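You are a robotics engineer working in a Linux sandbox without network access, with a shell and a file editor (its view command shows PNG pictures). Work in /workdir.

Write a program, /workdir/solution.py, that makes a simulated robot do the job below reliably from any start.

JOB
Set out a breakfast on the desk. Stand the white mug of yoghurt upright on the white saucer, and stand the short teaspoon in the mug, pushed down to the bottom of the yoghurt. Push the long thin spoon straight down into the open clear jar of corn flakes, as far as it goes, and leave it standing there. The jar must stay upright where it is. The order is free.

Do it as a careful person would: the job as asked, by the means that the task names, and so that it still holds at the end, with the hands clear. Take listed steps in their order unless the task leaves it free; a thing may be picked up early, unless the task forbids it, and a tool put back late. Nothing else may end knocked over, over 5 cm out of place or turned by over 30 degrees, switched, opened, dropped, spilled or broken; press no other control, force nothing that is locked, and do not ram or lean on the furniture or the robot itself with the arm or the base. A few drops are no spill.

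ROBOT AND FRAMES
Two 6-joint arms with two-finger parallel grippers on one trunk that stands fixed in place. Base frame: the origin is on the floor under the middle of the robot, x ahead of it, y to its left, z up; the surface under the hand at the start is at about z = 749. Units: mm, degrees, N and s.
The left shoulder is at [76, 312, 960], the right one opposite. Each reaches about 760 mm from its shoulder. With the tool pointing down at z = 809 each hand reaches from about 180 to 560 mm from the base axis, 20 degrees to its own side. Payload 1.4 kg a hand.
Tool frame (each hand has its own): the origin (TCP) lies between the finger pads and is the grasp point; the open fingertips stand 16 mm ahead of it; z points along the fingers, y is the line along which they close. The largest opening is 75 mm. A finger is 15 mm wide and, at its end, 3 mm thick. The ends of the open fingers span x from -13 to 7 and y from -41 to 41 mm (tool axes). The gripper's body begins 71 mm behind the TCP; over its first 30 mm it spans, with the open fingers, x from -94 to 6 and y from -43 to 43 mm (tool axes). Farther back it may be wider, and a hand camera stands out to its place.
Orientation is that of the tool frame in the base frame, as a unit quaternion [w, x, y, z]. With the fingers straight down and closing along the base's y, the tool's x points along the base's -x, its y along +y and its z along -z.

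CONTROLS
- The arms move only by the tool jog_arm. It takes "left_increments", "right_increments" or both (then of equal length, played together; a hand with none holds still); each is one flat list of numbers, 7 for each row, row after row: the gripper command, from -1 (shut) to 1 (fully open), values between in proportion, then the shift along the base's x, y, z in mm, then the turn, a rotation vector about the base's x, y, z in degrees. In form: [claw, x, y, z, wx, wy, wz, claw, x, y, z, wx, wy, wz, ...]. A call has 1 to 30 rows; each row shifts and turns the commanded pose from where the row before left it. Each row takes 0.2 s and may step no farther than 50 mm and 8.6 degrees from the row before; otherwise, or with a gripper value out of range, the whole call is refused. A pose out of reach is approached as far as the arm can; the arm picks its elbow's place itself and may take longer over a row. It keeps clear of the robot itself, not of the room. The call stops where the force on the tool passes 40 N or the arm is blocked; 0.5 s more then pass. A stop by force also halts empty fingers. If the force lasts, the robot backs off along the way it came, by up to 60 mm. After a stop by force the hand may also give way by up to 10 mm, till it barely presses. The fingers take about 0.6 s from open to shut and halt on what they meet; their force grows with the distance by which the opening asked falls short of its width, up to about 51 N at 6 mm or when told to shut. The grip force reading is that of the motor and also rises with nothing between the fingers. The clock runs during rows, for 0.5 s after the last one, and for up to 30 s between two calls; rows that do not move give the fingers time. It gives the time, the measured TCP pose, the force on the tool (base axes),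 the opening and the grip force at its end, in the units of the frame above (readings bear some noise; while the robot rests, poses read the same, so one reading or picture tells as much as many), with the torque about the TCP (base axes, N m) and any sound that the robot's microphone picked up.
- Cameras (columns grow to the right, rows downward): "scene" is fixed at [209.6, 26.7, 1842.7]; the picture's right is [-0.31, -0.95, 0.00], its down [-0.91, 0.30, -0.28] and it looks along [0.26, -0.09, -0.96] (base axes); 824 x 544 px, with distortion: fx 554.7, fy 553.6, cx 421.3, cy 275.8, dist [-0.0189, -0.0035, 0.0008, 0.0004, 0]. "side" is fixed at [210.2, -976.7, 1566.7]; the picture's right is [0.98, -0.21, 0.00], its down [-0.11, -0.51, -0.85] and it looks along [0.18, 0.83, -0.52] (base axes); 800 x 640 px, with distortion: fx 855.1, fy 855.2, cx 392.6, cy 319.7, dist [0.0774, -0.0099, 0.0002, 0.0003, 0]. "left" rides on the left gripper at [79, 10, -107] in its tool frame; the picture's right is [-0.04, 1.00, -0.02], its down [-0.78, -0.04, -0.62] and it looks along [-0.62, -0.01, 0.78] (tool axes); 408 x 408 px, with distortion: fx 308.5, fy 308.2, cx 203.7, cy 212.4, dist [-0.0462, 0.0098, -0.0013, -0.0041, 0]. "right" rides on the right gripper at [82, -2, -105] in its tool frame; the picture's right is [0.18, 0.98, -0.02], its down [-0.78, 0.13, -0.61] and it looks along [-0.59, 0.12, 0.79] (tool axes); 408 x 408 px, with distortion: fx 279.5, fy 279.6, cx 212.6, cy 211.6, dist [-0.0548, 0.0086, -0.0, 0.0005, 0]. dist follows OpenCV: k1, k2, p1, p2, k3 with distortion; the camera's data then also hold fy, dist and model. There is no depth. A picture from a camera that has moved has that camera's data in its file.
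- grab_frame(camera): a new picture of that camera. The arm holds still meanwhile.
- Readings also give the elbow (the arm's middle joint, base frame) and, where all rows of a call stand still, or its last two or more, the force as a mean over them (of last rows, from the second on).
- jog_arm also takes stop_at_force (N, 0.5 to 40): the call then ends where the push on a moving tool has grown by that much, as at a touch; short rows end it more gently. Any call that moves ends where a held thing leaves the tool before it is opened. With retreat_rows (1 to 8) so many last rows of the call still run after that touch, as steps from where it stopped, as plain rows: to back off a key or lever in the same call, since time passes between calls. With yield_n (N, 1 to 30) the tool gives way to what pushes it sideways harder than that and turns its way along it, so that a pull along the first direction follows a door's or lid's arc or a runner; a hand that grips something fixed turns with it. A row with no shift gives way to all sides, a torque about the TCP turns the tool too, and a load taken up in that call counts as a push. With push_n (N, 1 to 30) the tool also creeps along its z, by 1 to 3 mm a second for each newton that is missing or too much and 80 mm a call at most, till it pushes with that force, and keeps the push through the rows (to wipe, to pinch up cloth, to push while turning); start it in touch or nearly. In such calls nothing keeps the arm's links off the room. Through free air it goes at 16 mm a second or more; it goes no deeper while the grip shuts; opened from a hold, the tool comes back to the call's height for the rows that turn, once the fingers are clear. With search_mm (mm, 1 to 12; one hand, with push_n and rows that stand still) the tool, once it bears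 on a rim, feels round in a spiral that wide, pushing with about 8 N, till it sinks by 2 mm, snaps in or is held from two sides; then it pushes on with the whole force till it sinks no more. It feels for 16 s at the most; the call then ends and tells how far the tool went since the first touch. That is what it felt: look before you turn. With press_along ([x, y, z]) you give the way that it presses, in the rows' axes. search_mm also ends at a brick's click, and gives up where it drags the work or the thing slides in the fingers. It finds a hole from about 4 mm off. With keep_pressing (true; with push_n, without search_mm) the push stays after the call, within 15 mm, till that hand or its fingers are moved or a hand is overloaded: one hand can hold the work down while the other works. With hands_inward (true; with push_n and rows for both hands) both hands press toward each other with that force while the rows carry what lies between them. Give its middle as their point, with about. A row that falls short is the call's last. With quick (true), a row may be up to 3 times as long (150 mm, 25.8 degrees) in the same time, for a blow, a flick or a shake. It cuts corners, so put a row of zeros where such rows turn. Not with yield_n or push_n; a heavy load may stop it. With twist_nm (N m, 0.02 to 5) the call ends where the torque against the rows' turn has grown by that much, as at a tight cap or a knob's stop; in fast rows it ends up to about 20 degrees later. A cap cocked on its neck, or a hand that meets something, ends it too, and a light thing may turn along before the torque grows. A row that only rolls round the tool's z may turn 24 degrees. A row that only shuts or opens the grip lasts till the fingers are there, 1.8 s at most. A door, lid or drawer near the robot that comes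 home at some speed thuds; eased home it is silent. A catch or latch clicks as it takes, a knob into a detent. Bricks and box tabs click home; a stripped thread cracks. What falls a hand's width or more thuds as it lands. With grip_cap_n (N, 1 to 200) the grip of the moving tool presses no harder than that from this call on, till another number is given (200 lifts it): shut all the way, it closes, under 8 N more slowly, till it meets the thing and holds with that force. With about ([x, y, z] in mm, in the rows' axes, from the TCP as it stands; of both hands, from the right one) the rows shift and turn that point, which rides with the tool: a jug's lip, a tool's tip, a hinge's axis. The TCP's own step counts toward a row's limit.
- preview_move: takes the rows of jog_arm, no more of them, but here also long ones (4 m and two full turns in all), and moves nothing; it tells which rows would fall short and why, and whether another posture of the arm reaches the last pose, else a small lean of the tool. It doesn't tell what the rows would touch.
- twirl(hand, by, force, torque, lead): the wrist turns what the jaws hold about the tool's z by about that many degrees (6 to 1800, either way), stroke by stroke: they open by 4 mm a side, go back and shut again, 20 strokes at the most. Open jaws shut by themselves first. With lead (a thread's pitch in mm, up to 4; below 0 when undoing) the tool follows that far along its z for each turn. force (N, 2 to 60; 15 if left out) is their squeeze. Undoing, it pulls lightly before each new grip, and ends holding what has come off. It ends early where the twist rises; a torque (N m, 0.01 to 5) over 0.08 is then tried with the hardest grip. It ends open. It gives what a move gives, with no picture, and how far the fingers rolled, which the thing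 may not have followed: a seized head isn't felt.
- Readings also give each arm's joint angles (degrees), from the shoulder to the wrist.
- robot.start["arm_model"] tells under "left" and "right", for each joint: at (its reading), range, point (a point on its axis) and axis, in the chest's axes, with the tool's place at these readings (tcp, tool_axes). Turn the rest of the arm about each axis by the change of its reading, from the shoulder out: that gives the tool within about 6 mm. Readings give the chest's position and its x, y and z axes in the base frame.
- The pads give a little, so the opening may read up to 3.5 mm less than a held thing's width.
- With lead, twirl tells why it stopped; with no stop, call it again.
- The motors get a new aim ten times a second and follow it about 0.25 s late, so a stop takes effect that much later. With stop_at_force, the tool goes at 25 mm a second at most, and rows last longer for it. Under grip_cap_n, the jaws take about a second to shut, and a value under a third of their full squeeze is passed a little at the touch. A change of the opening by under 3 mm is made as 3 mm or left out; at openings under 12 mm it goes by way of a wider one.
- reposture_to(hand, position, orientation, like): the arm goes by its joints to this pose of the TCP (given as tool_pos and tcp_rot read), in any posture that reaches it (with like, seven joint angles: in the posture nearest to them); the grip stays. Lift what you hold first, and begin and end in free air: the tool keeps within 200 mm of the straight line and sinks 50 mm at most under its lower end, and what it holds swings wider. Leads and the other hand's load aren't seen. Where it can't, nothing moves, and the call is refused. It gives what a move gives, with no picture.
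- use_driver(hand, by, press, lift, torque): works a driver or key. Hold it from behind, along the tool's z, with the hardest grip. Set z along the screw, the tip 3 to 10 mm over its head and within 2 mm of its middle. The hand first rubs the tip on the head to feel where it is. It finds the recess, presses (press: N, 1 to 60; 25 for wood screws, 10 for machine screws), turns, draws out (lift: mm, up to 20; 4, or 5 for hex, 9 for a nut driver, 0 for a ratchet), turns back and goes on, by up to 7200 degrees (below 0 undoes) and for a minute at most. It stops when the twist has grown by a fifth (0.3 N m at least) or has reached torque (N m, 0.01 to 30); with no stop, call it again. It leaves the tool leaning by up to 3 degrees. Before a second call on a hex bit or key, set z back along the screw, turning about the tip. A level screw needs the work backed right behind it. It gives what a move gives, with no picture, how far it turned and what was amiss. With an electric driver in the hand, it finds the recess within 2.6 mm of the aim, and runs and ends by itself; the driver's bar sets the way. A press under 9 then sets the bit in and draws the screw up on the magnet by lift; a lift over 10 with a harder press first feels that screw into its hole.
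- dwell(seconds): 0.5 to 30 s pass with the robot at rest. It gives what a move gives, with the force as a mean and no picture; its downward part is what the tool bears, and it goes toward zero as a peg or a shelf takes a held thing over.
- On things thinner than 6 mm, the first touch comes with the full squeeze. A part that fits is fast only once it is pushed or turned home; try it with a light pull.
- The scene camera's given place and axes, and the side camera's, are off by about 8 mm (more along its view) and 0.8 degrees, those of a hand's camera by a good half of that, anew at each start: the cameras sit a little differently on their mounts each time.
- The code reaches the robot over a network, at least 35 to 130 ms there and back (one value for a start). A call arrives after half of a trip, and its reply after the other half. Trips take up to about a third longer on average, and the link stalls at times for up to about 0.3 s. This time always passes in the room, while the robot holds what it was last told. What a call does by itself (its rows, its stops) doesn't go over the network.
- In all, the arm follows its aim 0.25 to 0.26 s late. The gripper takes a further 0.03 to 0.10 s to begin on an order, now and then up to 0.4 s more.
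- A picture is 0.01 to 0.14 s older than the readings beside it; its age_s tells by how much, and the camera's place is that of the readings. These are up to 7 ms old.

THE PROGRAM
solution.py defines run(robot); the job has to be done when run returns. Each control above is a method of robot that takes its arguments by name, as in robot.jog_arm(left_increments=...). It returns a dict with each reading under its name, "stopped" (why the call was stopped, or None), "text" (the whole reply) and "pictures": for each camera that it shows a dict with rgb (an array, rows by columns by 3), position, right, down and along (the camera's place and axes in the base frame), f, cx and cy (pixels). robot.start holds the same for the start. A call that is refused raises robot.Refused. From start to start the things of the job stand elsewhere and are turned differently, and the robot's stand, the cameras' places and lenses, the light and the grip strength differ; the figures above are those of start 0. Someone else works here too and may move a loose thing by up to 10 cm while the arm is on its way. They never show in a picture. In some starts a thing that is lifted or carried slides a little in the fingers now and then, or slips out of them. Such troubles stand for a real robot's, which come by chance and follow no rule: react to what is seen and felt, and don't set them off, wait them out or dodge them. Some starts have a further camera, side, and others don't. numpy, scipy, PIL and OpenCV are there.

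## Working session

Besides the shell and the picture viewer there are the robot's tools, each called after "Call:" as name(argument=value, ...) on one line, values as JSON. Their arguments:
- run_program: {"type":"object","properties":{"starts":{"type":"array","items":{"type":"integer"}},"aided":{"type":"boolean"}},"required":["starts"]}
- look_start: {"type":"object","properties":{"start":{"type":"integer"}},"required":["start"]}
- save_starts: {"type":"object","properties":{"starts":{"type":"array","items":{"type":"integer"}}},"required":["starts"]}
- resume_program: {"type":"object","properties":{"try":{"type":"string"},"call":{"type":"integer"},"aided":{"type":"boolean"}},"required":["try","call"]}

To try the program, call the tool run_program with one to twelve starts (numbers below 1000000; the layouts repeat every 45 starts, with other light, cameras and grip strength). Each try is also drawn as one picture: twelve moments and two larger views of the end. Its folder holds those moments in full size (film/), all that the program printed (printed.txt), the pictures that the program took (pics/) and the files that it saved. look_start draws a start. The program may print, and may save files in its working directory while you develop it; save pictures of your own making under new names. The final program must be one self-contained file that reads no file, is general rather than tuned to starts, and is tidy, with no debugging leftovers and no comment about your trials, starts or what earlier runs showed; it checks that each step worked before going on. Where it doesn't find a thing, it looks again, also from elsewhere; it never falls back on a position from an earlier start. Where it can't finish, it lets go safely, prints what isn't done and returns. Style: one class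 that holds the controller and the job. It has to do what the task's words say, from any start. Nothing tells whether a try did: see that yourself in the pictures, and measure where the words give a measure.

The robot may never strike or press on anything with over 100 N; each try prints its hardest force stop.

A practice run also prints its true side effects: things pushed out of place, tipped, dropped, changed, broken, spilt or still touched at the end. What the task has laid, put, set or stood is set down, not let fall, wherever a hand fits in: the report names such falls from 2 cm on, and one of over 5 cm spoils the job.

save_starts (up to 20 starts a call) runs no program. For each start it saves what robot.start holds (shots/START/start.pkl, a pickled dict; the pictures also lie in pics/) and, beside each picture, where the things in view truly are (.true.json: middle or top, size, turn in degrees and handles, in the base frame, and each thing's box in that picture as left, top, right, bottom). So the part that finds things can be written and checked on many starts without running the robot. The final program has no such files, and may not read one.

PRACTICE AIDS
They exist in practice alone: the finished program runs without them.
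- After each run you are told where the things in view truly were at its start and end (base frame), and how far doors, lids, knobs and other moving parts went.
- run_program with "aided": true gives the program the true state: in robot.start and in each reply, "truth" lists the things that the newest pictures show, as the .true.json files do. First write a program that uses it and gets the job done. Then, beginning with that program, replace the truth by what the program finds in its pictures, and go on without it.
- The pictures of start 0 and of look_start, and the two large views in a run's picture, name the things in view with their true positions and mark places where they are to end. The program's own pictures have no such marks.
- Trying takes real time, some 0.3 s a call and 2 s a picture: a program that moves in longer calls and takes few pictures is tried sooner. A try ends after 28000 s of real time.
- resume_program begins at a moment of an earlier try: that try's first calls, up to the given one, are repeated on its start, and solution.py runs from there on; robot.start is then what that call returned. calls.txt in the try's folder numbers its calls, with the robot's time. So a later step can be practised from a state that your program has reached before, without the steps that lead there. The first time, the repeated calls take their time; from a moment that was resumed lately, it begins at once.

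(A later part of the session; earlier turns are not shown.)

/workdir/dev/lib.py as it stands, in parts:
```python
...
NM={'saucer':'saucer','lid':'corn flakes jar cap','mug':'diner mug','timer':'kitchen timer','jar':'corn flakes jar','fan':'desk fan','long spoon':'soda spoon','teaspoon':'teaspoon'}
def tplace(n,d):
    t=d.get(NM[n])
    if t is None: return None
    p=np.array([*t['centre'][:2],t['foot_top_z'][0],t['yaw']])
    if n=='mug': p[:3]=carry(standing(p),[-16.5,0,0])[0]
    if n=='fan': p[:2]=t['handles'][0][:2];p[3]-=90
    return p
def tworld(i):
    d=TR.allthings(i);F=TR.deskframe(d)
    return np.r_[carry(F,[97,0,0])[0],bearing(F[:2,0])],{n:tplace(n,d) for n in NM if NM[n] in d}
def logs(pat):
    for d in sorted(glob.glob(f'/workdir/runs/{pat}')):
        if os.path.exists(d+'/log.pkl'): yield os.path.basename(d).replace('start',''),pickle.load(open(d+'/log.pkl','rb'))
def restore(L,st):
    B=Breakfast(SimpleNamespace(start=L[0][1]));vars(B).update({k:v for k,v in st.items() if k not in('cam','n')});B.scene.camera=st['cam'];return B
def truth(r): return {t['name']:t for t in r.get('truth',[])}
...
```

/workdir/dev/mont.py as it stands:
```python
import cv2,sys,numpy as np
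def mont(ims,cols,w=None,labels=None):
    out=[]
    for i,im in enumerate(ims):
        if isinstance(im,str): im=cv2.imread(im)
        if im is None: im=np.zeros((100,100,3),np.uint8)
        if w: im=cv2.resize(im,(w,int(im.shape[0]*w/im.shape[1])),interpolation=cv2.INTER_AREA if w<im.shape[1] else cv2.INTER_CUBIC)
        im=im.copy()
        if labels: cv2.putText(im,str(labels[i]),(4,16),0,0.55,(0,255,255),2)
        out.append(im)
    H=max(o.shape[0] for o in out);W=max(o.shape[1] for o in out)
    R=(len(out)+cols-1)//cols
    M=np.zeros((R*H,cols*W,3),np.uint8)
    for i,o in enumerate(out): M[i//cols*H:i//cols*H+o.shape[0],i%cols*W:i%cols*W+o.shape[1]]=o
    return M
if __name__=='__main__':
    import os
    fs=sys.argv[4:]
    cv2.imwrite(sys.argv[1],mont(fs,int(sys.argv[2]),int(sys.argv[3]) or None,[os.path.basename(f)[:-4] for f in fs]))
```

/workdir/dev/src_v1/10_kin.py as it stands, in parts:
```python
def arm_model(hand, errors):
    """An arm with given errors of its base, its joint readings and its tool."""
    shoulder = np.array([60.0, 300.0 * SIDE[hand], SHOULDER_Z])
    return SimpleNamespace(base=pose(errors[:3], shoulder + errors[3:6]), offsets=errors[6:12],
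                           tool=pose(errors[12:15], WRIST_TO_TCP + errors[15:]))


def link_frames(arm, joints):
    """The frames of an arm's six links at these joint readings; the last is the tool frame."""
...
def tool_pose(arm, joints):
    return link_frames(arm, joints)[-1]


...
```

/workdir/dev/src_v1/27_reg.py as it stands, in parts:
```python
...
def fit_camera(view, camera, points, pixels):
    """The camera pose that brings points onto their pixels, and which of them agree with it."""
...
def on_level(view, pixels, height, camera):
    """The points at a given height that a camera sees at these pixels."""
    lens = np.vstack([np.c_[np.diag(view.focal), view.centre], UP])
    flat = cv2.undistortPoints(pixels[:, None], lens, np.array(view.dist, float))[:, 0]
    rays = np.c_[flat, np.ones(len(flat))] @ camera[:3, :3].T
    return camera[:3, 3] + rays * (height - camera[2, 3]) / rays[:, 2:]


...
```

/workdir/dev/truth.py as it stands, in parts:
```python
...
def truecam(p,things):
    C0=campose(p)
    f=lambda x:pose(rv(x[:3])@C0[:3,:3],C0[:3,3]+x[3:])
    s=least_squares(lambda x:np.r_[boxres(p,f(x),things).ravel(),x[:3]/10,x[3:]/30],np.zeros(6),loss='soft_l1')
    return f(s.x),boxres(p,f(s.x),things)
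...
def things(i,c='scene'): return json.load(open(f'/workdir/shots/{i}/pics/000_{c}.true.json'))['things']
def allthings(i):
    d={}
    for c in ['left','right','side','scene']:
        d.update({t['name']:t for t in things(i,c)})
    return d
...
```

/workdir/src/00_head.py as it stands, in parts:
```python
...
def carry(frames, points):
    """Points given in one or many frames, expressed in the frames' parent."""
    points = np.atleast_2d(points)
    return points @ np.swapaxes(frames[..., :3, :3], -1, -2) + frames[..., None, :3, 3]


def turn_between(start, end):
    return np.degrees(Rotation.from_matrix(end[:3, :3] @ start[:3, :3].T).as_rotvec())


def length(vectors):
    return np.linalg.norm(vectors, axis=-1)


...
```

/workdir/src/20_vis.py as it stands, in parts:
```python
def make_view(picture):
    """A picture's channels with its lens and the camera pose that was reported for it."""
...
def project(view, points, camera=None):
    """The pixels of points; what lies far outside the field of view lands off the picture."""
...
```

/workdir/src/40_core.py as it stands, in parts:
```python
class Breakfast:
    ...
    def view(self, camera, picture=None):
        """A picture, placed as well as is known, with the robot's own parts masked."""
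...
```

```bash
cd /workdir/dev && export OMP_NUM_THREADS=1 OPENBLAS_NUM_THREADS=1; cat > c4.py <<'EOF'
from lib import *
np.set_printoptions(precision=2)
def load(nm):
    scene,_,z,mount,S=pickle.load(open(f'cal_{nm}.pkl','rb'));i=int(nm.split('_')[1])
    C,res=TR.truecam(TR.load(i)['pictures']['scene'],TR.things(i));return scene,C,z,mount,S
MASS=((1,(0,0,180),1.5),(2,(-60,0,120),1.),(3,(0,0,40),.45),(4,(0,0,20),.4),(5,(-35,0,-85),.9))
def gravity(q):
    F=link_frames(arm_model('left',0*ARM_DOUBT),q);t=np.zeros(q.shape)
    for k,c,m in MASS:
        X=carry(F[k],c)[...,0,:]
        for j in range(k+1):
            o=F[j][...,:3,3] if j<5 else F[4][...,:3,3]
            t[...,j]+=(np.cross(X-o,[0,0,-9.81e-3*m])*F[j][...,:3,JOINT_AXES[j]]).sum(-1)
    return t
if __name__=='__main__':
  for nm in sys.argv[1:]:
    scene,C,z,mount,S=load(nm)
    for h in SIDE:
        Q=[];P=[];A=[]
        for k,q,v,px,sp,aim,n in S:
            if k==h and len(px)>30:
                cam,ok=fit_camera(v,v.camera,on_level(scene,sp,z,C),px)
                if ok.mean()>.9: Q.append(q);P.append(cam);A.append(aim-q)
        Q,P,A=map(np.array,(Q,P,A));G=gravity(Q)
        for label,use in (('base',(0,0,0)),('sag',(1,0,0)),('sag+lash',(1,1,0)),('all',(1,1,1))):
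            def f(x):
                dq=use[0]*x[18:24]*G+use[1]*x[24:30]*np.tanh(G/.05)+use[2]*x[30:36]*np.tanh(A/.1)
                T=tool_pose(arm_model(h,x[:18]*ARM_DOUBT),Q+dq)@mount[h]
                return np.r_[np.c_[(T-P)[:,:3,3],4*np.array([turn_between(a,b) for a,b in zip(T,P)])].ravel(),x*.5]
            s=least_squares(f,np.zeros(36),loss='soft_l1');e=s.fun[:-36].reshape(-1,6)
            print(nm,h[0],len(Q),label,'rms %.2f %.2f'%(np.median(length(e[:,:3])),np.median(length(e[:,3:]))/4),'shift',s.x[3:6]*4,*(('\n   off',(s.x[:18]*ARM_DOUBT)[6:12],s.x[19:24],s.x[25:30],s.x[30:36]) if label=='all' else ()))
EOF
python3 c4.py 014_8 014_12 014_1
```

```text
014_8 l 35 base rms 1.82 0.30 shift [ 7.51 -3.92  2.98]
014_8 l 35 sag rms 1.65 0.23 shift [ 7.85 -4.4   0.91]
014_8 l 35 sag+lash rms 1.62 0.22 shift [ 7.91 -4.44  1.24]
014_8 l 35 all rms 1.53 0.20 shift [ 7.96 -4.35  0.64] 
   off [ 0.17  0.4  -0.03  2.13 -0.82  2.05] [ 0.05  0.03  0.21  0.52 -0.22] [ 0.4  -0.02  0.14  0.01  0.04] [-0.11 -0.08  0.06  0.02 -0.04  0.03]
014_8 r 35 base rms 1.29 0.29 shift [-8.   -3.53  3.41]
014_8 r 35 sag rms 1.19 0.16 shift [-7.66 -3.17  2.77]
014_8 r 35 sag+lash rms 1.22 0.14 shift [-7.59 -3.12  2.83]
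014_8 r 35 all rms 1.12 0.14 shift [-7.89 -3.35  2.29] 
   off [ 1.    0.36 -0.03 -2.06  1.59 -1.27] [ 0.03 -0.1   0.43  0.39  0.12] [ 0.36 -0.02  0.04  0.14  0.06] [-0.12  0.03 -0.   -0.01 -0.02 -0.07]
014_12 l 35 base rms 1.80 0.30 shift [-4.49  0.03  3.16]
014_12 l 35 sag rms 1.54 0.24 shift [-4.13 -0.39  1.8 ]
014_12 l 35 sag+lash rms 1.54 0.24 shift [-4.1  -0.39  1.86]
014_12 l 35 all rms 1.88 0.24 shift [-4.32 -0.15  1.28] 
   off [-0.06  0.13  1.07 -1.77 -0.06 -0.77] [ 0.05 -0.1   0.68  1.21  0.27] [ 0.13  0.72 -0.71 -0.02  0.01] [-0.08 -0.13 -0.06 -0.04  0.01  0.  ]
014_12 r 29 base rms 1.42 0.22 shift [13.35 -2.32  0.81]
014_12 r 29 sag rms 1.30 0.17 shift [13.82 -2.24 -0.14]
014_12 r 29 sag+lash rms 1.29 0.17 shift [13.98 -2.29 -0.28]
014_12 r 29 all rms 1.22 0.14 shift [13.76 -2.56 -1.04] 
   off [ 0.34  0.04  0.53  0.16  0.08 -1.06] [ 0.04 -0.05  0.14  0.21 -0.09] [0.04 0.37 2.68 0.09 0.06] [-0.15 -0.03  0.03 -0.01 -0.04 -0.03]
014_1 l 31 base rms 1.89 0.33 shift [8.58 0.48 3.57]
014_1 l 31 sag rms 1.80 0.25 shift [ 9.09 -0.53  0.78]
014_1 l 31 sag+lash rms 1.84 0.24 shift [ 9.13 -0.58  0.83]
014_1 l 31 all rms 1.68 0.23 shift [ 8.96 -0.8   1.72] 
   off [0.07 0.03 0.97 0.29 0.72 2.98] [ 0.05 -0.14  0.66  0.47 -0.08] [0.03 0.66 0.08 0.04 0.05] [-0.14 -0.08 -0.    0.08  0.01 -0.01]
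014_1 r 37 base rms 1.33 0.32 shift [ 5.09 -4.51  2.52]
014_1 r 37 sag rms 1.22 0.24 shift [ 5.4  -4.35  2.32]
014_1 r 37 sag+lash rms 1.20 0.26 shift [ 5.44 -4.38  2.34]
014_1 r 37 all rms 1.20 0.21 shift [ 5.6  -4.02  1.6 ] 
   off [-0.    0.4  -0.12  0.62 -0.92  2.22] [ 0.05  0.08  0.24  0.48 -0.01] [ 0.4  -0.09  0.16  0.07  0.08] [-0.09 -0.06  0.01 -0.   -0.01 -0.16]
```

```bash
cd /workdir/dev && export OMP_NUM_THREADS=1 OPENBLAS_NUM_THREADS=1; mkdir -p sv; cat > s1.py <<'EOF'
from lib import *
import re
for nm,L in logs(sys.argv[1]):
    run,i=nm.split('_');i=int(i)
    ns={int(m) for m in re.findall(r'\[(\d+) \d+s\] survey',open(f'/workdir/runs/{run}_start{i}/log.txt').read())}
    if not os.path.exists(f'/workdir/shots/{i}/pics/000_scene.true.json'): continue
    C,_=TR.truecam(TR.load(i)['pictures']['scene'],TR.things(i));T=TR.allthings(i);desk=tworld(i)[0];last=None
    for k,r,st in L[1:]:
        T={**T,**truth(r)}
        if k=='scene' and st['n'] in ns:
            sig=np.array([T[NM[n]]['centre'] for n in('mug','saucer','jar','long spoon','teaspoon')])
            if last is None or abs(sig-last).max()>3:
                last=sig;B=restore(L,st);B.scene.camera=C;B.arm={h:arm_model(h,0*ARM_DOUBT) for h in SIDE};v=B.view(k,r['pictures'][k])
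                pickle.dump((r['pictures'][k],C,v.hidden,desk,T),open(f'sv/{nm}_{st["n"]}.pkl','wb'))
EOF
python3 s1.py '01[024]_*'; ls sv | wc -l; cat >> lib.py <<'EOF'
def svload(f):
    p,C,hid,desk,T=pickle.load(open(f,'rb'));v=make_view(p);v.camera=C;v.hidden=hid;return p,v,desk,T
EOF
cat > s2.py <<'EOF'
from lib import *
ims=[];lab=[];seen=set()
for f in sorted(glob.glob('sv/*')):
    p,v,desk,T=svload(f);m=tplace('mug',T);s=tplace('saucer',T)
    key=(f.split('_')[1],tuple(np.round(m[:2]/6)),T['teaspoon']['tilt']>45)
    if length(m[:2]-s[:2])<150 and key not in seen:
        seen.add(key);u=project(v,m[:3]+50*UP).astype(int);ims.append(p['rgb'][u[1]-48:u[1]+48,u[0]-48:u[0]+48,::-1]);lab.append(f[7:-4])
cv2.imwrite('m1.png',mont(ims,6,210,lab));print(len(ims))
EOF
rm -f m1.png; python3 s2.py
```

```text
56
17
```

View /workdir/dev/m1.png

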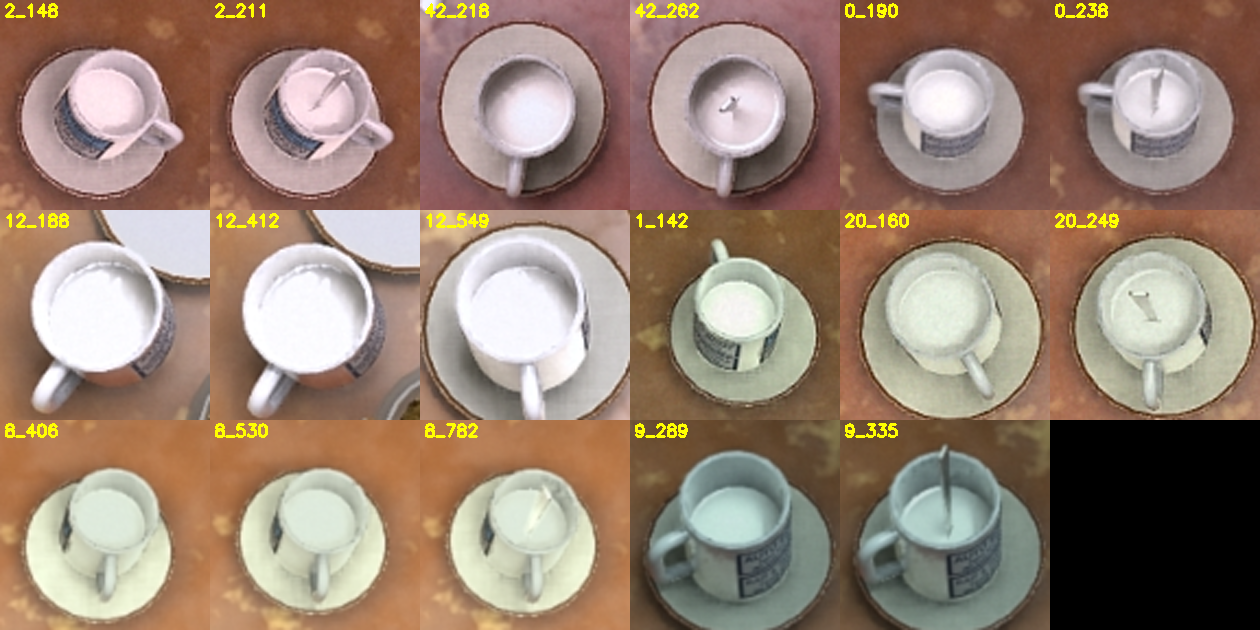

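```bash
cd /workdir && wc -l src/*.py dev/*.py && cat src/00_head.py src/10_kin.py
```

```text
   139 src/00_head.py
    74 src/10_kin.py
   211 src/20_vis.py
   159 src/25_scene.py
   112 src/27_reg.py
   171 src/30_plan.py
   481 src/40_core.py
    20 dev/brief.py
    25 dev/c1.py
    35 dev/c2.py
    18 dev/c3.py
    31 dev/c4.py
    33 dev/exp1.py
    14 dev/exp2.py
    23 dev/exp3.py
    49 dev/fake.py
    14 dev/j1.py
    13 dev/j2.py
    34 dev/kin.py
    30 dev/lib.py
    19 dev/mont.py
    57 dev/reg0.py
    14 dev/s1.py
     8 dev/s2.py
    15 dev/show.py
    30 dev/t1.py
    34 dev/t10.py
    12 dev/t11.py
    22 dev/t12.py
     9 dev/t2.py
    17 dev/t3.py
    52 dev/t4.py
    16 dev/t5.py
    19 dev/t6.py
    13 dev/t7.py
    32 dev/t8.py
    29 dev/t9.py
    36 dev/tail.py
    43 dev/truth.py
    19 dev/v1.py
    14 dev/v2.py
  2196 total
"""Set out a breakfast: mug on the saucer, teaspoon in the mug, long spoon in the jar.

The scene camera maps the desk. Each hand picture is registered to that map by the pattern of
the desk top, which tells where the hand truly is. Grasps and paths are searched against a
model of the arms and of what stands on the desk. Units: mm, degrees, N, s.
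"""
from collections import Counter
from functools import partial
from itertools import product
from types import SimpleNamespace

import cv2
import numpy as np
from scipy.optimize import least_squares
from scipy.sparse.csgraph import dijkstra
from scipy.spatial.transform import Rotation

# The arms.
SIDE = {"left": 1, "right": -1}
SHOULDER_Z = 959.9
LINKS = ((20, 0, 0), (0, 0, 264), (-60, 0, 245), (0, 0, 74), (0, 0, 0))
JOINT_AXES = (2, 1, 1, 1, 0, 2)
WRIST_TO_TCP = np.array([44.0, 0.0, 166.3])
JOINT_MIN = np.array([-140.0, -60, 28, -85, -85, -115])
JOINT_MAX = np.array([140.0, 115, 165, 86, 85, 115])
JOINT_SCALE = np.array([20.0, 20, 25, 35, 35, 45])
JOINT_SPARE = np.array([5.0, 4, 15, 3.5, 4, 4])
FOLDS = ((-30, 112, 62), (-42, 120, 62))
HAND_OUTLINE = ((-35, 0, -55, 75), (80, 0, -117, 35))
FULL_OPEN = 75.0
FINGER_CORNERS = np.array([[-13.0, 0, 16], [7, 0, 16]])

# The things, at their nominal sizes.
DESK_HALF = np.array([245.0, 448.0])
MUG_RADIUS, MUG_HEIGHT = 39.0, 94.0
JAR_RADIUS, JAR_HEIGHT = 50.0, 150.0
SAUCER_RADIUS, SAUCER_HEIGHT = 72.0, 21.0
SPOON_LENGTH = {"long spoon": 216.0, "teaspoon": 151.0}
ROUND_THINGS = {"saucer": (SAUCER_RADIUS, SAUCER_HEIGHT), "lid": (44.0, 16.0),
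                "mug": (MUG_RADIUS, MUG_HEIGHT), "timer": (32.0, 62.0),
                "jar": (JAR_RADIUS, JAR_HEIGHT), "fan": (104.0, 58.0)}
GOALS = {"long spoon": "jar", "mug": "saucer", "teaspoon": "mug"}
FLOORS = {"jar": 4.0, "saucer": 9.0, "mug": 7.0}
WELL_PLAY = 10.0
FAN_HUB, FAN_RADIUS = 265.0, 138.0
FAN_YAWS = np.arange(-180.0, 180.0, 6.0)

# Grasps: the opening on the way down, the height to begin from, the least and the ample room.
OPENINGS = {"long spoon": 36.0, "teaspoon": 36.0, "mug": 46.0}
HOVER, CARRY_HEIGHT = 40.0, 35.0
LEAST_ROOM, AMPLE_ROOM = 8.0, 30.0
DETOUR_COST = 8.0
MOST_TRIES = 9

# How deep the fingers reach below the mug's rim, by the tool's lean from straight down.
RIM_DEPTHS = {0: 18, 20: 19, 40: 20, 50: 20, 57: 19, 63: 17, 69: 14, 75: 11}

# How far off the scene camera, the desk's height and each arm may be before they are calibrated.
DESK_HEIGHT = 749.0
SCENE_DOUBT = np.array([0.8, 0.8, 0.8, 8, 8, 14, 8])
ARM_DOUBT = np.array([0.7, 1, 0.3, 4, 4, 4, 1, 1, 1.2, 1.5, 2, 4, 0.6, 0.6, 0.6, 1.5, 1, 2])

# Channels of a picture, as weights on the logarithms of red, green and blue; ANY is any contrast.
PALE, WHITE, YELLOW, LIGHT, ANY = range(5)
CHANNELS = np.array([[-1, 1, 0], [-0.5, 0, 1], [0, 1, -1], [0, 1, 0]], np.float32)

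UP = np.array([0.0, 0.0, 1.0])


def pose(rotation=(0, 0, 0), shift=(0, 0, 0)):
    """A 4 x 4 pose from a rotation vector and a shift."""
    out = np.eye(4)
    out[:3, :3] = cv2.Rodrigues(np.radians(np.array(rotation, float)))[0]
    out[:3, 3] = shift
    return out


def hinge(axis, angles, shift=(0, 0, 0)):
    """Poses turned about the x, y or z axis (0, 1, 2), one for each angle."""
    angles = np.radians(angles)
    out = np.tile(np.eye(4), np.shape(angles) + (1, 1))
    i, j = (axis + 1) % 3, (axis + 2) % 3
    out[..., i, i] = out[..., j, j] = np.cos(angles)
    out[..., j, i] = np.sin(angles)
    out[..., i, j] = -np.sin(angles)
    out[..., :3, 3] = shift
    return out


def standing(places):
    """The poses of upright things from their places (x, y, z, yaw)."""
    places = np.asarray(places, float)
    return hinge(2, places[..., 3], places[..., :3])


def shifted(frame, shift):
    return pose(shift=shift) @ frame


def inverse(frame):
    return np.linalg.inv(frame)


def carry(frames, points):
    """Points given in one or many frames, expressed in the frames' parent."""
    points = np.atleast_2d(points)
    return points @ np.swapaxes(frames[..., :3, :3], -1, -2) + frames[..., None, :3, 3]


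def turn_between(start, end):
    return np.degrees(Rotation.from_matrix(end[:3, :3] @ start[:3, :3].T).as_rotvec())


def length(vectors):
    return np.linalg.norm(vectors, axis=-1)


def bearing(vectors):
    vectors = np.asarray(vectors)
    return np.degrees(np.arctan2(vectors[..., 1], vectors[..., 0]))


def wrapped(angles):
    return (angles + 180) % 360 - 180


def ring(radius, height, first=-180, last=170, count=36):
    angles = np.radians(np.linspace(first, last, count))
    return np.c_[radius * np.cos(angles), radius * np.sin(angles), np.full(count, height)]


def lattice(*axes):
    return np.stack(np.meshgrid(*axes, indexing="ij"), -1).reshape(-1, len(axes)).astype(float)


def chain(start, end, count):
    return np.linspace(start, end, count)



def arm_model(hand, errors):
    """An arm with given errors of its base, its joint readings and its tool."""
    shoulder = np.array([60.0, 300.0 * SIDE[hand], SHOULDER_Z])
    return SimpleNamespace(base=pose(errors[:3], shoulder + errors[3:6]), offsets=errors[6:12],
                           tool=pose(errors[12:15], WRIST_TO_TCP + errors[15:]))


def link_frames(arm, joints):
    """The frames of an arm's six links at these joint readings; the last is the tool frame."""
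    frames, frame = [], arm.base
    for k, offset in enumerate(((0, 0, 0),) + LINKS):
        frame = frame @ hinge(JOINT_AXES[k], joints[..., k] + arm.offsets[k], offset)
        frames.append(frame)
    frames[-1] = frame @ arm.tool
    return frames


def tool_pose(arm, joints):
    return link_frames(arm, joints)[-1]


def joints_for(arm, tools):
    """The elbow-up joint readings for tool poses; out of reach, the elbow is beyond its limit."""
    wrists = inverse(arm.base) @ tools @ inverse(arm.tool)
    swing = bearing(wrists[..., :2, 3])
    local = hinge(2, -swing) @ wrists
    yaw = -np.degrees(np.arcsin(np.clip(local[..., 1, 2], -1, 1)))
    pitch = np.arctan2(local[..., 0, 2], local[..., 2, 2]) % (2 * np.pi)
    roll = bearing((hinge(0, -yaw) @ hinge(1, -np.degrees(pitch)) @ local)[..., :2, 0])
    out = local[..., 0, 3] - LINKS[0][0] - LINKS[3][2] * np.sin(pitch)
    up = local[..., 2, 3] - LINKS[3][2] * np.cos(pitch)
    upper, fore = length(LINKS[1]), length(LINKS[2])
    cosine = (out ** 2 + up ** 2 - upper ** 2 - fore ** 2) / (2 * upper * fore)
    bend = np.arccos(np.clip(cosine, -1, 1))
    shoulder = np.arctan2(out, up) - np.arctan2(fore * np.sin(bend), upper + fore * np.cos(bend))
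    elbow = bend - np.arctan2(LINKS[2][0], LINKS[2][2])
    lifts = np.degrees([shoulder, elbow, pitch - shoulder - elbow])
    return np.stack([swing, *lifts, yaw, roll], -1) - arm.offsets


def joint_room(joints):
    """Degrees left to the nearest joint limit; negative where a posture is impossible."""
    return np.minimum(joints - JOINT_MIN, JOINT_MAX - joints).min(-1)


def finger_balls(opening):
    """Balls (x, y, z, radius) that fill the two fingers, in the tool frame."""
    finger = np.vstack([chain((4, 2, 13, 3), (-8, 2, 13, 3), 3),
                        chain((3, 3, 5, 4), (-14, 3, 5, 4), 3),
                        chain((2, 4, -5, 5), (-22, 4, -5, 5), 4),
                        chain((-1, 7, -18, 8), (-31, 6, -20, 7), 4),
                        chain((-4, 10, -34, 11), (-45, 9, -38, 10), 3),
                        chain((-7, 13, -54, 15), (-72, 11, -58, 14), 4)])
    finger[:, 1] += opening / 2
    return np.vstack([finger, finger * [1, -1, 1, 1]])


def arm_balls(arm, joints, tips):
    """Balls that fill the arm, the hand with its camera, and the tips given in the tool frame."""
    links = ([(0, 0, -15, 48)],
             np.vstack([chain((0, 0, 0, 45), (0, 0, 210, 42), 5), [(0, 0, 264, 55)]]),
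             np.vstack([[(-45, 0, 35, 52)], chain((-60, 0, 85, 42), (-60, 0, 205, 34), 4)]),
             [(0, 0, 0, 42), (-35, 0, 40, 34), (-68, 0, 74, 42)],
             chain((0, 0, -15, 34), (0, 0, 60, 33), 4),
             np.vstack([lattice([-10, -44, -78], [-26, 0, 26], [-82], [19]), [(90, 0, -117, 26)],
                        chain((0, 0, -126, 11), (68, 0, -120, 13), 5)]),
             tips)
    frames, placed = link_frames(arm, joints), []
    for frame, balls in zip(frames + frames[-1:], map(np.array, links)):
        centres = carry(frame, balls[:, :3])
        placed.append(np.concatenate([centres, 0 * centres[..., :1] + balls[:, 3:]], -1))
    return np.concatenate(placed[:5], -2), placed[5], placed[6]
```

```bash
cd /workdir && cat src/20_vis.py src/25_scene.py
```

```text
def make_view(picture):
    """A picture's channels with its lens and the camera pose that was reported for it."""
    axes = np.c_[picture["right"], picture["down"], picture["along"]]
    camera = pose(np.degrees(Rotation.from_matrix(axes).as_rotvec()), picture["position"])
    smooth = cv2.GaussianBlur(np.asarray(picture["rgb"], np.float32), (0, 0), 0.6)
    return SimpleNamespace(
        channels=np.log(smooth + 10) @ CHANNELS.T, reported=camera, camera=camera,
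        focal=np.array([picture["f"], picture.get("fy", picture["f"])]),
        centre=np.array([picture["cx"], picture["cy"]]), dist=picture.get("dist", np.zeros(5)),
        hidden=np.zeros(smooth.shape[:2], np.uint8))


def project(view, points, camera=None):
    """The pixels of points; what lies far outside the field of view lands off the picture."""
    camera = view.camera if camera is None else camera
    local = (points - camera[:3, 3]) @ camera[:3, :3]
    depth = np.maximum(local[..., 2], 1.0)
    x, y = local[..., 0] / depth, local[..., 1] / depth
    shrink = np.minimum(1, 1.6 / np.maximum(np.hypot(x, y), 1e-6))
    x, y = x * shrink, y * shrink
    k1, k2, p1, p2, k3 = view.dist
    r2 = x * x + y * y
    gain = 1 + r2 * (k1 + r2 * (k2 + r2 * k3))
    bent = (x * gain + 2 * p1 * x * y + p2 * (r2 + 2 * x * x),
            y * gain + 2 * p2 * x * y + p1 * (r2 + 2 * y * y))
    return np.stack(bent, -1) * view.focal + view.centre


def sample(image, pixels):
    """An image's values at a table of pixels; NaN outside of it."""
    return cv2.remap(image, pixels.astype(np.float32), None, cv2.INTER_LINEAR,
                     borderValue=(np.nan,) * 4)


def visible_channels(view):
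    return np.where(view.hidden[..., None] > 0, np.float32(np.nan), view.channels)


def cover_balls(view, mask, balls, margin):
    sizes = view.focal[0] * (balls[:, 3] + margin) / length(balls[:, :3] - view.camera[:3, 3])
    for pixel, size in zip(project(view, balls[:, :3]), sizes):
        cv2.circle(mask, (int(pixel[0]), int(pixel[1])), int(size) + 1, 1, -1)


def pairs(inner, outer, channel, step):
    """Rows of a template: the channel is higher by about step at inner than at outer."""
    return np.c_[inner, outer, np.full(len(inner), channel), np.full(len(inner), step)]


def edge(points, outward, gap, channel, step):
    outward = gap * np.asarray(outward) / length(outward)[..., None]
    return pairs(points - outward, points + outward, channel, step)


def round_edge(radius, height, gap, channel, step, slope=0, arc=(-180, 170, 36)):
    return edge(ring(radius, height, *arc), ring(1, slope, *arc), gap, channel, step)


def seam(points, outward, gap):
    """An edge with any contrast across it and none along it."""
    return np.vstack([edge(points, outward, gap, ANY, 0.06),
                      edge(points, np.gradient(points, axis=0), gap / 2, ANY, -0.12)])


def flanks(radius, low, high, distance, count=7):
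    """Points and outward normals of the two sides of a cylinder seen from that far along -x."""
    back = min(radius / distance, 0.9)
    for side in (-1, 1):
        way = np.array([-back, side * np.sqrt(1 - back ** 2), 0])
        yield radius * way + chain(low * UP, high * UP, count), way


def spoon_outline(name):
    """Points and outward normals round a spoon that lies with its bowl toward +x."""
    half = SPOON_LENGTH[name] / 2
    bowl = ring(1, 0, -140, 140, 15)
    points = [bowl * [19, 11.5, 0] + [half - 19, 0, 4.5], chain((-half, -3, 2), (-half, 3, 2), 4)]
    normals = [bowl * [11.5, 19, 0], np.tile([-1, 0, 0], (4, 1))]
    for side in (-1, 1):
        points.append(chain((4 - half, 6 * side, 2), (half - 46, 2.8 * side, 2), 12))
        normals.append(np.tile([0, side, 0], (12, 1)))
    return np.vstack(points), np.vstack(normals)


def template(name, gap, distance=np.inf):
    """How a thing stands out from the desk. Round things are described as seen from -x."""
    far, near = (-90, 90, 19), (115, 245, 9)
    if name in SPOON_LENGTH:
        parts = [edge(*spoon_outline(name), gap, WHITE, 0.25)]
    elif name == "saucer":
        parts = [round_edge(68, 20, gap, WHITE, 0.3), round_edge(68, 20, gap, LIGHT, 0.3)]
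    elif name == "lid":
        parts = [round_edge(44, 12, gap + 1, YELLOW, 0.6),
                 pairs(ring(20, 16), ring(56, 8), LIGHT, 0.5)]
    elif name == "timer":
        parts = [pairs(ring(r, 60), ring(48, 35), PALE, -1.0) for r in (8, 23)]
    elif name == "mug":
        parts = [round_edge(MUG_RADIUS - 0.5, MUG_HEIGHT - 1, gap, WHITE, 0.25, 0.5, far),
                 round_edge(MUG_RADIUS - 2, 3, gap, PALE, 0.25, -0.5, near),
                 *(edge(*flank, gap, PALE, 0.2) for flank in flanks(MUG_RADIUS, 20, 88, distance)),
                 pairs(ring(26, MUG_HEIGHT, 90, 270, 10), ring(60, 0, 90, 270, 10), WHITE, 0.7),
                 pairs(ring(36, MUG_HEIGHT, 90, 270, 10), ring(60, 0, 90, 270, 10), LIGHT, 0.6)]
    elif name == "mug from above":
        parts = [seam(ring(r, MUG_HEIGHT), ring(1, 0), gap) for r in (33.5, 38.5)]
        parts.append(seam(ring(MUG_RADIUS - 2, 3, *near), ring(1, -0.5, *near), gap))
    elif name == "mug from aside":
        parts = [seam(*flank, gap) for flank in flanks(38, 40, 91, distance, 24)]
        parts.append(seam(ring(38, MUG_HEIGHT, *far), ring(1, 1, *far), gap))
    elif name == "handle":
        line = chain((46, 0, 76), (64, 0, 76), 5)
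        parts = [pairs(line, line + [0, side * 15, 0], WHITE, 0.4) for side in (-1, 1)]
    elif name == "jar":
        parts = [round_edge(42.5, JAR_HEIGHT, gap, PALE, 0.12, 0.5, (-40, 40, 7)),
                 round_edge(JAR_RADIUS, 122, gap, PALE, 0.12, 0.2, far),
                 round_edge(JAR_RADIUS - 1, 5, gap, PALE, 0.12, -0.5, near),
                 *(edge(*flank, gap, PALE, 0.12) for flank in flanks(JAR_RADIUS, 15, 115, distance))]
    elif name == "flakes":
        parts = [pairs(ring(14, 105, count=12), ring(46, 105, count=12), YELLOW, 0.4)]
    elif name == "fan":
        parts = [round_edge(104, 5, gap, PALE, 0.2), round_edge(104, 5, gap, LIGHT, -0.3)]
    elif name == "desk ends":
        parts = [edge(lattice(np.linspace(-230, 230, 20), [side * DESK_HALF[1]], [0]),
                      (0, side, 0), gap, PALE, -0.2) for side in (-1, 1)]
    else:
        parts = [edge(lattice([side * DESK_HALF[0]], np.linspace(-430, 430, 30), [0]),
                      (side, 0, 0), gap, PALE, -0.2) for side in (-1, 1)]
        parts.append(template("desk ends", gap))
    return np.vstack(parts)


def votes(view, rows, frames, slack=1):
    """How well each row of a template agrees with the picture, from -1 to 1, at each pose."""
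    image, out = visible_channels(view), []
    column, channel = np.arange(len(rows)), rows[:, 6].astype(int)
    for first in range(0, len(frames), 4000):
        some = frames[first:first + 4000]
        inner, outer = (sample(image, project(view, carry(some, rows[:, k:k + 3]))) for k in (0, 3))
        steps = np.dstack([inner - outer, length(inner - outer) - 0.07])
        out.append(np.tanh(steps[:, column, channel] / (slack * rows[:, 7])))
    return np.vstack(out)


def agreement(view, rows, frames, slack=1):
    return np.nan_to_num(votes(view, rows, frames, slack), nan=0.1 / slack).mean(1)


def climb(score, start, spread, rounds=7):
    """The best parameters near start, by a shrinking random search."""
    random = np.random.default_rng(0)
    best, spread = np.array(start, float), np.array(spread, float)
    for _ in range(rounds):
        tries = np.vstack([best, best + spread * random.normal(size=(120, len(best)))])
        best = tries[score(tries).argmax()]
        spread = spread * 0.6
    return best


def facing(view, name, places):
    """Template poses for places: a round thing turns its -x side to the camera."""
    places = np.array(places, float)
    if name.startswith(("mug", "jar")):
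        places[:, 3] = bearing(places[:, :3] - view.camera[:3, 3])
    return standing(places)


def match(view, name, places, gap, slack=1):
    distance = length(np.median(places[:, :2], 0) - view.camera[:2, 3])
    frames = facing(view, name, places)
    score = agreement(view, template(name, gap, max(distance, 100)), frames, slack)
    if name == "jar" and slack == 1:
        score += 0.5 * agreement(view, template("flakes", gap), frames)
    return score


def finest_gap(view, place):
    return max(1.2 * length(place[:3] - view.camera[:3, 3]) / view.focal[0], 1.2)


def outline_votes(view, name, place):
    distance = max(length(place[:2] - view.camera[:2, 3]), 100)
    rows = template(name, 1.5 * finest_gap(view, place), distance)
    return votes(view, rows, facing(view, name, place[None]))[0]


def refine(view, name, place, spread=4.0):
    """Fit a thing near a place: its new place, how well it fits and how much of it is in view."""
    fine = finest_gap(view, place)
    turn = {"desk": 0.15, "long spoon": 0.5, "teaspoon": 0.7}.get(name, 0)
    for gap, reach, slack in ((max(fine, spread), spread, 1), (fine, 0.4 * spread, 3)):
        place = climb(lambda tries: match(view, name, tries, gap, slack), place,
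                      [reach, reach, 0, reach * turn], 5)
    vote = outline_votes(view, name, place)
    seen = np.isfinite(vote)
    score = match(view, name, place[None], fine, 3 if name in SPOON_LENGTH else 1)[0]
    return SimpleNamespace(place=place, fit=vote[seen].mean() if seen.any() else 0.0,
                           seen=seen.mean(), score=score)


def search(view, name, places, gap):
    """The best fit of a thing among coarsely spaced places."""
    scores, found = match(view, name, places, gap), []
    for _ in range(5):
        best = places[scores.argmax()]
        found.append(refine(view, name, best, gap))
        if name in SPOON_LENGTH:
            found.append(refine(view, name, found[-1].place + [0, 0, 0, 180], gap))
        near = length(places[:, :2] - best[:2]) < 3 * gap
        scores[near & (abs(wrapped(places[:, 3] - best[3])) < 30)] = -9
    return max(found, key=lambda one: one.score)


def bulk(name, place):
    """Points round each convex part of a thing."""
    frame = standing(place)
    if name in SPOON_LENGTH:
        half = SPOON_LENGTH[name] / 2
        parts = [lattice([-half, half], [-10, 10], [3])]
    elif name == "fan":
        head = [np.vstack([ring(r, x)[:, [2, 0, 1]] for r, x in rings]) + FAN_HUB * UP
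                for rings in (((134, 37), (100, 77), (100, -3)), ((54, -10), (50, -115)))]
        parts = head + [ring(104, 5), np.vstack([ring(25, 0), ring(25, FAN_HUB)]) - [35, 0, 0]]
    else:
        radius, height = ROUND_THINGS[name]
        parts = [np.vstack([ring(radius, 0), ring(radius, height)])]
        if name == "mug":
            parts.append(lattice([39, 72], [-7, 7], [20, 80]))
    return [carry(frame, part) for part in parts]


def find_desk(views, height):
    """The desk's place, x pointing to the wall. The first view finds it, all help with its ends."""
    places = lattice(np.arange(350, 750, 12), np.arange(-560, 560, 12), [height],
                     np.arange(-62, 63, 2))
    places = places[abs(places[:, 3] - bearing(places)) < 24]
    spots = lattice(np.arange(0, 950, 22), np.arange(-900, 900, 22), [height])
    pale = values_at(views[0], views[0].channels[..., PALE], spots)
    wood = spots[pale < np.nanpercentile(pale, [3, 70]) @ [0.6, 0.4]]
    inside = (abs(carry(inverse(standing(places)), wood[::2])[..., :2]) < DESK_HALF).all(2).mean(1)
    place = search(views[0], "desk", places[inside > 0.93 * inside.max()], 9).place
    line = carry(standing(place), lattice([0], np.arange(-150, 151, 3), [0]))
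    places = np.c_[line, np.full(len(line), place[3])]
    score = sum(agreement(view, template("desk ends", gap), standing(places))
                for view in views for gap in (8, 20))
    return places[score > score.max() - 0.01].mean(0)


def desk_spots(desk, step, border):
    half = DESK_HALF - border
    local = lattice(np.arange(-half[0], half[0], step), np.arange(-half[1], half[1], step), [0])
    return carry(standing(desk), local)


def values_at(view, image, points):
    pixels = project(view, points)
    return np.concatenate([sample(image, pixels[None, k:k + 30000])[0]
                           for k in range(0, len(pixels), 30000)])


def find_round(view, name, desk, others):
    """Search the desk for a round thing, away from the other things."""
    spots = desk_spots(desk, 6, 25)
    for other, place in others.items():
        if other in ROUND_THINGS:
            apart = ROUND_THINGS[other][0] + ROUND_THINGS[name][0] - 15
            spots = spots[length(spots[:, :2] - place[:2]) > apart]
    return search(view, name, np.c_[spots, np.zeros(len(spots))], 5)


def find_mug(view, desk, others):
    """Search the desk for the mug, and then the saucer; its yaw is that of its handle."""
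    found = find_round(view, "mug", desk, others)
    found.fit -= 0.18
    if found.fit < 0.42 and "saucer" in others:
        offsets = lattice(range(-36, 37, 3), range(-36, 37, 3), [FLOORS["saucer"]], [0])
        found = search(view, "mug from above", others["saucer"] + offsets, 3)
    yaws = np.arange(-180, 180, 2.0)
    score = agreement(view, template("handle", 0), hinge(2, yaws, found.place[:3]))
    found.place[3] = yaws[sum(np.roll(score, k) for k in range(-3, 4)).argmax()]
    return found


def find_spoon(view, name, desk):
    """Search the desk for a lying spoon, starting from its thin bright streaks."""
    size = int(32 * view.focal[0] / length(desk[:3] - view.camera[:3, 3])) | 1
    disc = cv2.getStructuringElement(cv2.MORPH_ELLIPSE, (size, size))
    streaks = cv2.morphologyEx(view.channels[..., WHITE], cv2.MORPH_TOPHAT, disc)
    spots = desk_spots(desk, 3, 0)
    strength = np.nan_to_num(values_at(view, streaks * (view.hidden == 0), spots))
    spots = spots[np.argsort(-strength)[:900]]
    yaws = np.arange(-180, 180, 4.0)
    places = np.c_[np.repeat(spots, len(yaws), 0), np.tile(yaws, len(spots))]
    return search(view, name, places, 4)


def fan_marks(view, desk):
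    """A function that tells for fan places how well the picture shows cage, motor and foot."""
    image = visible_channels(view)
    wood = np.nanmedian(values_at(view, image, desk_spots(desk, 15, 0)), 0)
    light = view.channels[..., LIGHT]
    busy = cv2.blur(np.minimum(abs(light - cv2.medianBlur(light, 5)), 0.2), (9, 9))
    grey = (image[..., PALE] - wood[PALE] - 0.2) / 0.1
    wires = np.tanh(np.minimum((busy - 0.04) / 0.02, grey))
    dark = np.tanh(np.minimum((wood[LIGHT] + 0.1 - light) / 0.2, grey))
    cage = np.vstack([ring(r, x, -20, 200, 12)[:, [2, 0, 1]] for r, x in ((125, 37), (100, 62))])
    motor = lattice([-100, -75, -50], [-35, 0, 35], [0, 25])
    parts = ((wires, cage + FAN_HUB * UP), (np.fmax(dark, 0.5 * wires), motor + FAN_HUB * UP),
             (np.fmax(dark, wires), ring(92, 8, count=18)))

    def marks(places):
        values = [sample(mark, project(view, carry(standing(places), points)))
                  for mark, points in parts]
        return np.nan_to_num(np.hstack(values)).mean(1)

    return marks


def find_fan(view, desk):
    marks, spots = fan_marks(view, desk), desk_spots(desk, 10, 60)
    score = np.max([marks(np.c_[spots, np.full(len(spots), yaw)]) for yaw in FAN_YAWS[::3]], 0)
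    places = np.c_[spots, np.zeros(len(spots))]
    foot = search(view, "fan", places[score >= score.max() - 0.15], 6).place[:3]
    places = np.c_[np.tile(foot, (len(FAN_YAWS), 1)), FAN_YAWS]
    return places[marks(places).argmax()]


def without(view, things):
    """A copy of a view in which these things are masked."""
    hidden = view.hidden.copy()
    for name, place in things.items():
        for part in bulk(name, place):
            cv2.fillConvexPoly(hidden, cv2.convexHull(np.int32(project(view, part).round())), 1)
    return SimpleNamespace(**{**vars(view), "hidden": hidden})


def find_thing(view, name, desk, others):
    """The place of a thing beside the others, or None if the view doesn't show it."""
    if name in SPOON_LENGTH:
        found = find_spoon(without(view, others), name, desk)
        return found.place if found.fit > 0.7 and found.seen > 0.4 else None
    found = find_mug(view, desk, others) if name == "mug" else find_round(view, name, desk, others)
    return found.place if found.fit > 0.42 else None


def finger_template(opening, gap):
    """The outline of the dark fingers as the hand camera sees it, in the tool frame."""
    rows = []
    for side in (-1, 1):
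        mirror, out = np.array([1, side, 1]), [0, side * opening / 2, 0]
        for points, normal in ((chain((-8, 0.1, 14), (-40, 1.7, -22), 8), (0, -1, 0)),
                               (chain((6, 1.6, 16), (6, 2.4, 16), 4), (1, 0, 0.6)),
                               (chain((6, 3.2, 14), (6, 5.7, 0), 5), (0, 1, 0)),
                               (chain((6, 7.3, -10), (6, 21.5, -44), 8), (0, 1, 0))):
            rows.append(edge(points * mirror + out, normal * mirror, gap, LIGHT, -0.4))
    return np.vstack(rows)


def find_fingers(view, mount, opening):
    """The shift of the fingers against where the camera's reported mount puts them."""
    view = SimpleNamespace(**{**vars(view), "camera": mount, "hidden": 0 * view.hidden})
    shift, spread = np.zeros(3), 4.0
    for gap in (2.0, 1.0, 0.5):
        rows = finger_template(opening, gap)

        def score(tries):
            return agreement(view, rows, hinge(2, 0 * tries[:, 0], tries)) - 2e-4 * length(tries) ** 2

        shift, spread = climb(score, shift, [spread] * 3), spread / 2
    return shift, agreement(view, finger_template(opening, 1.0), pose(shift=shift)[None])[0]
```

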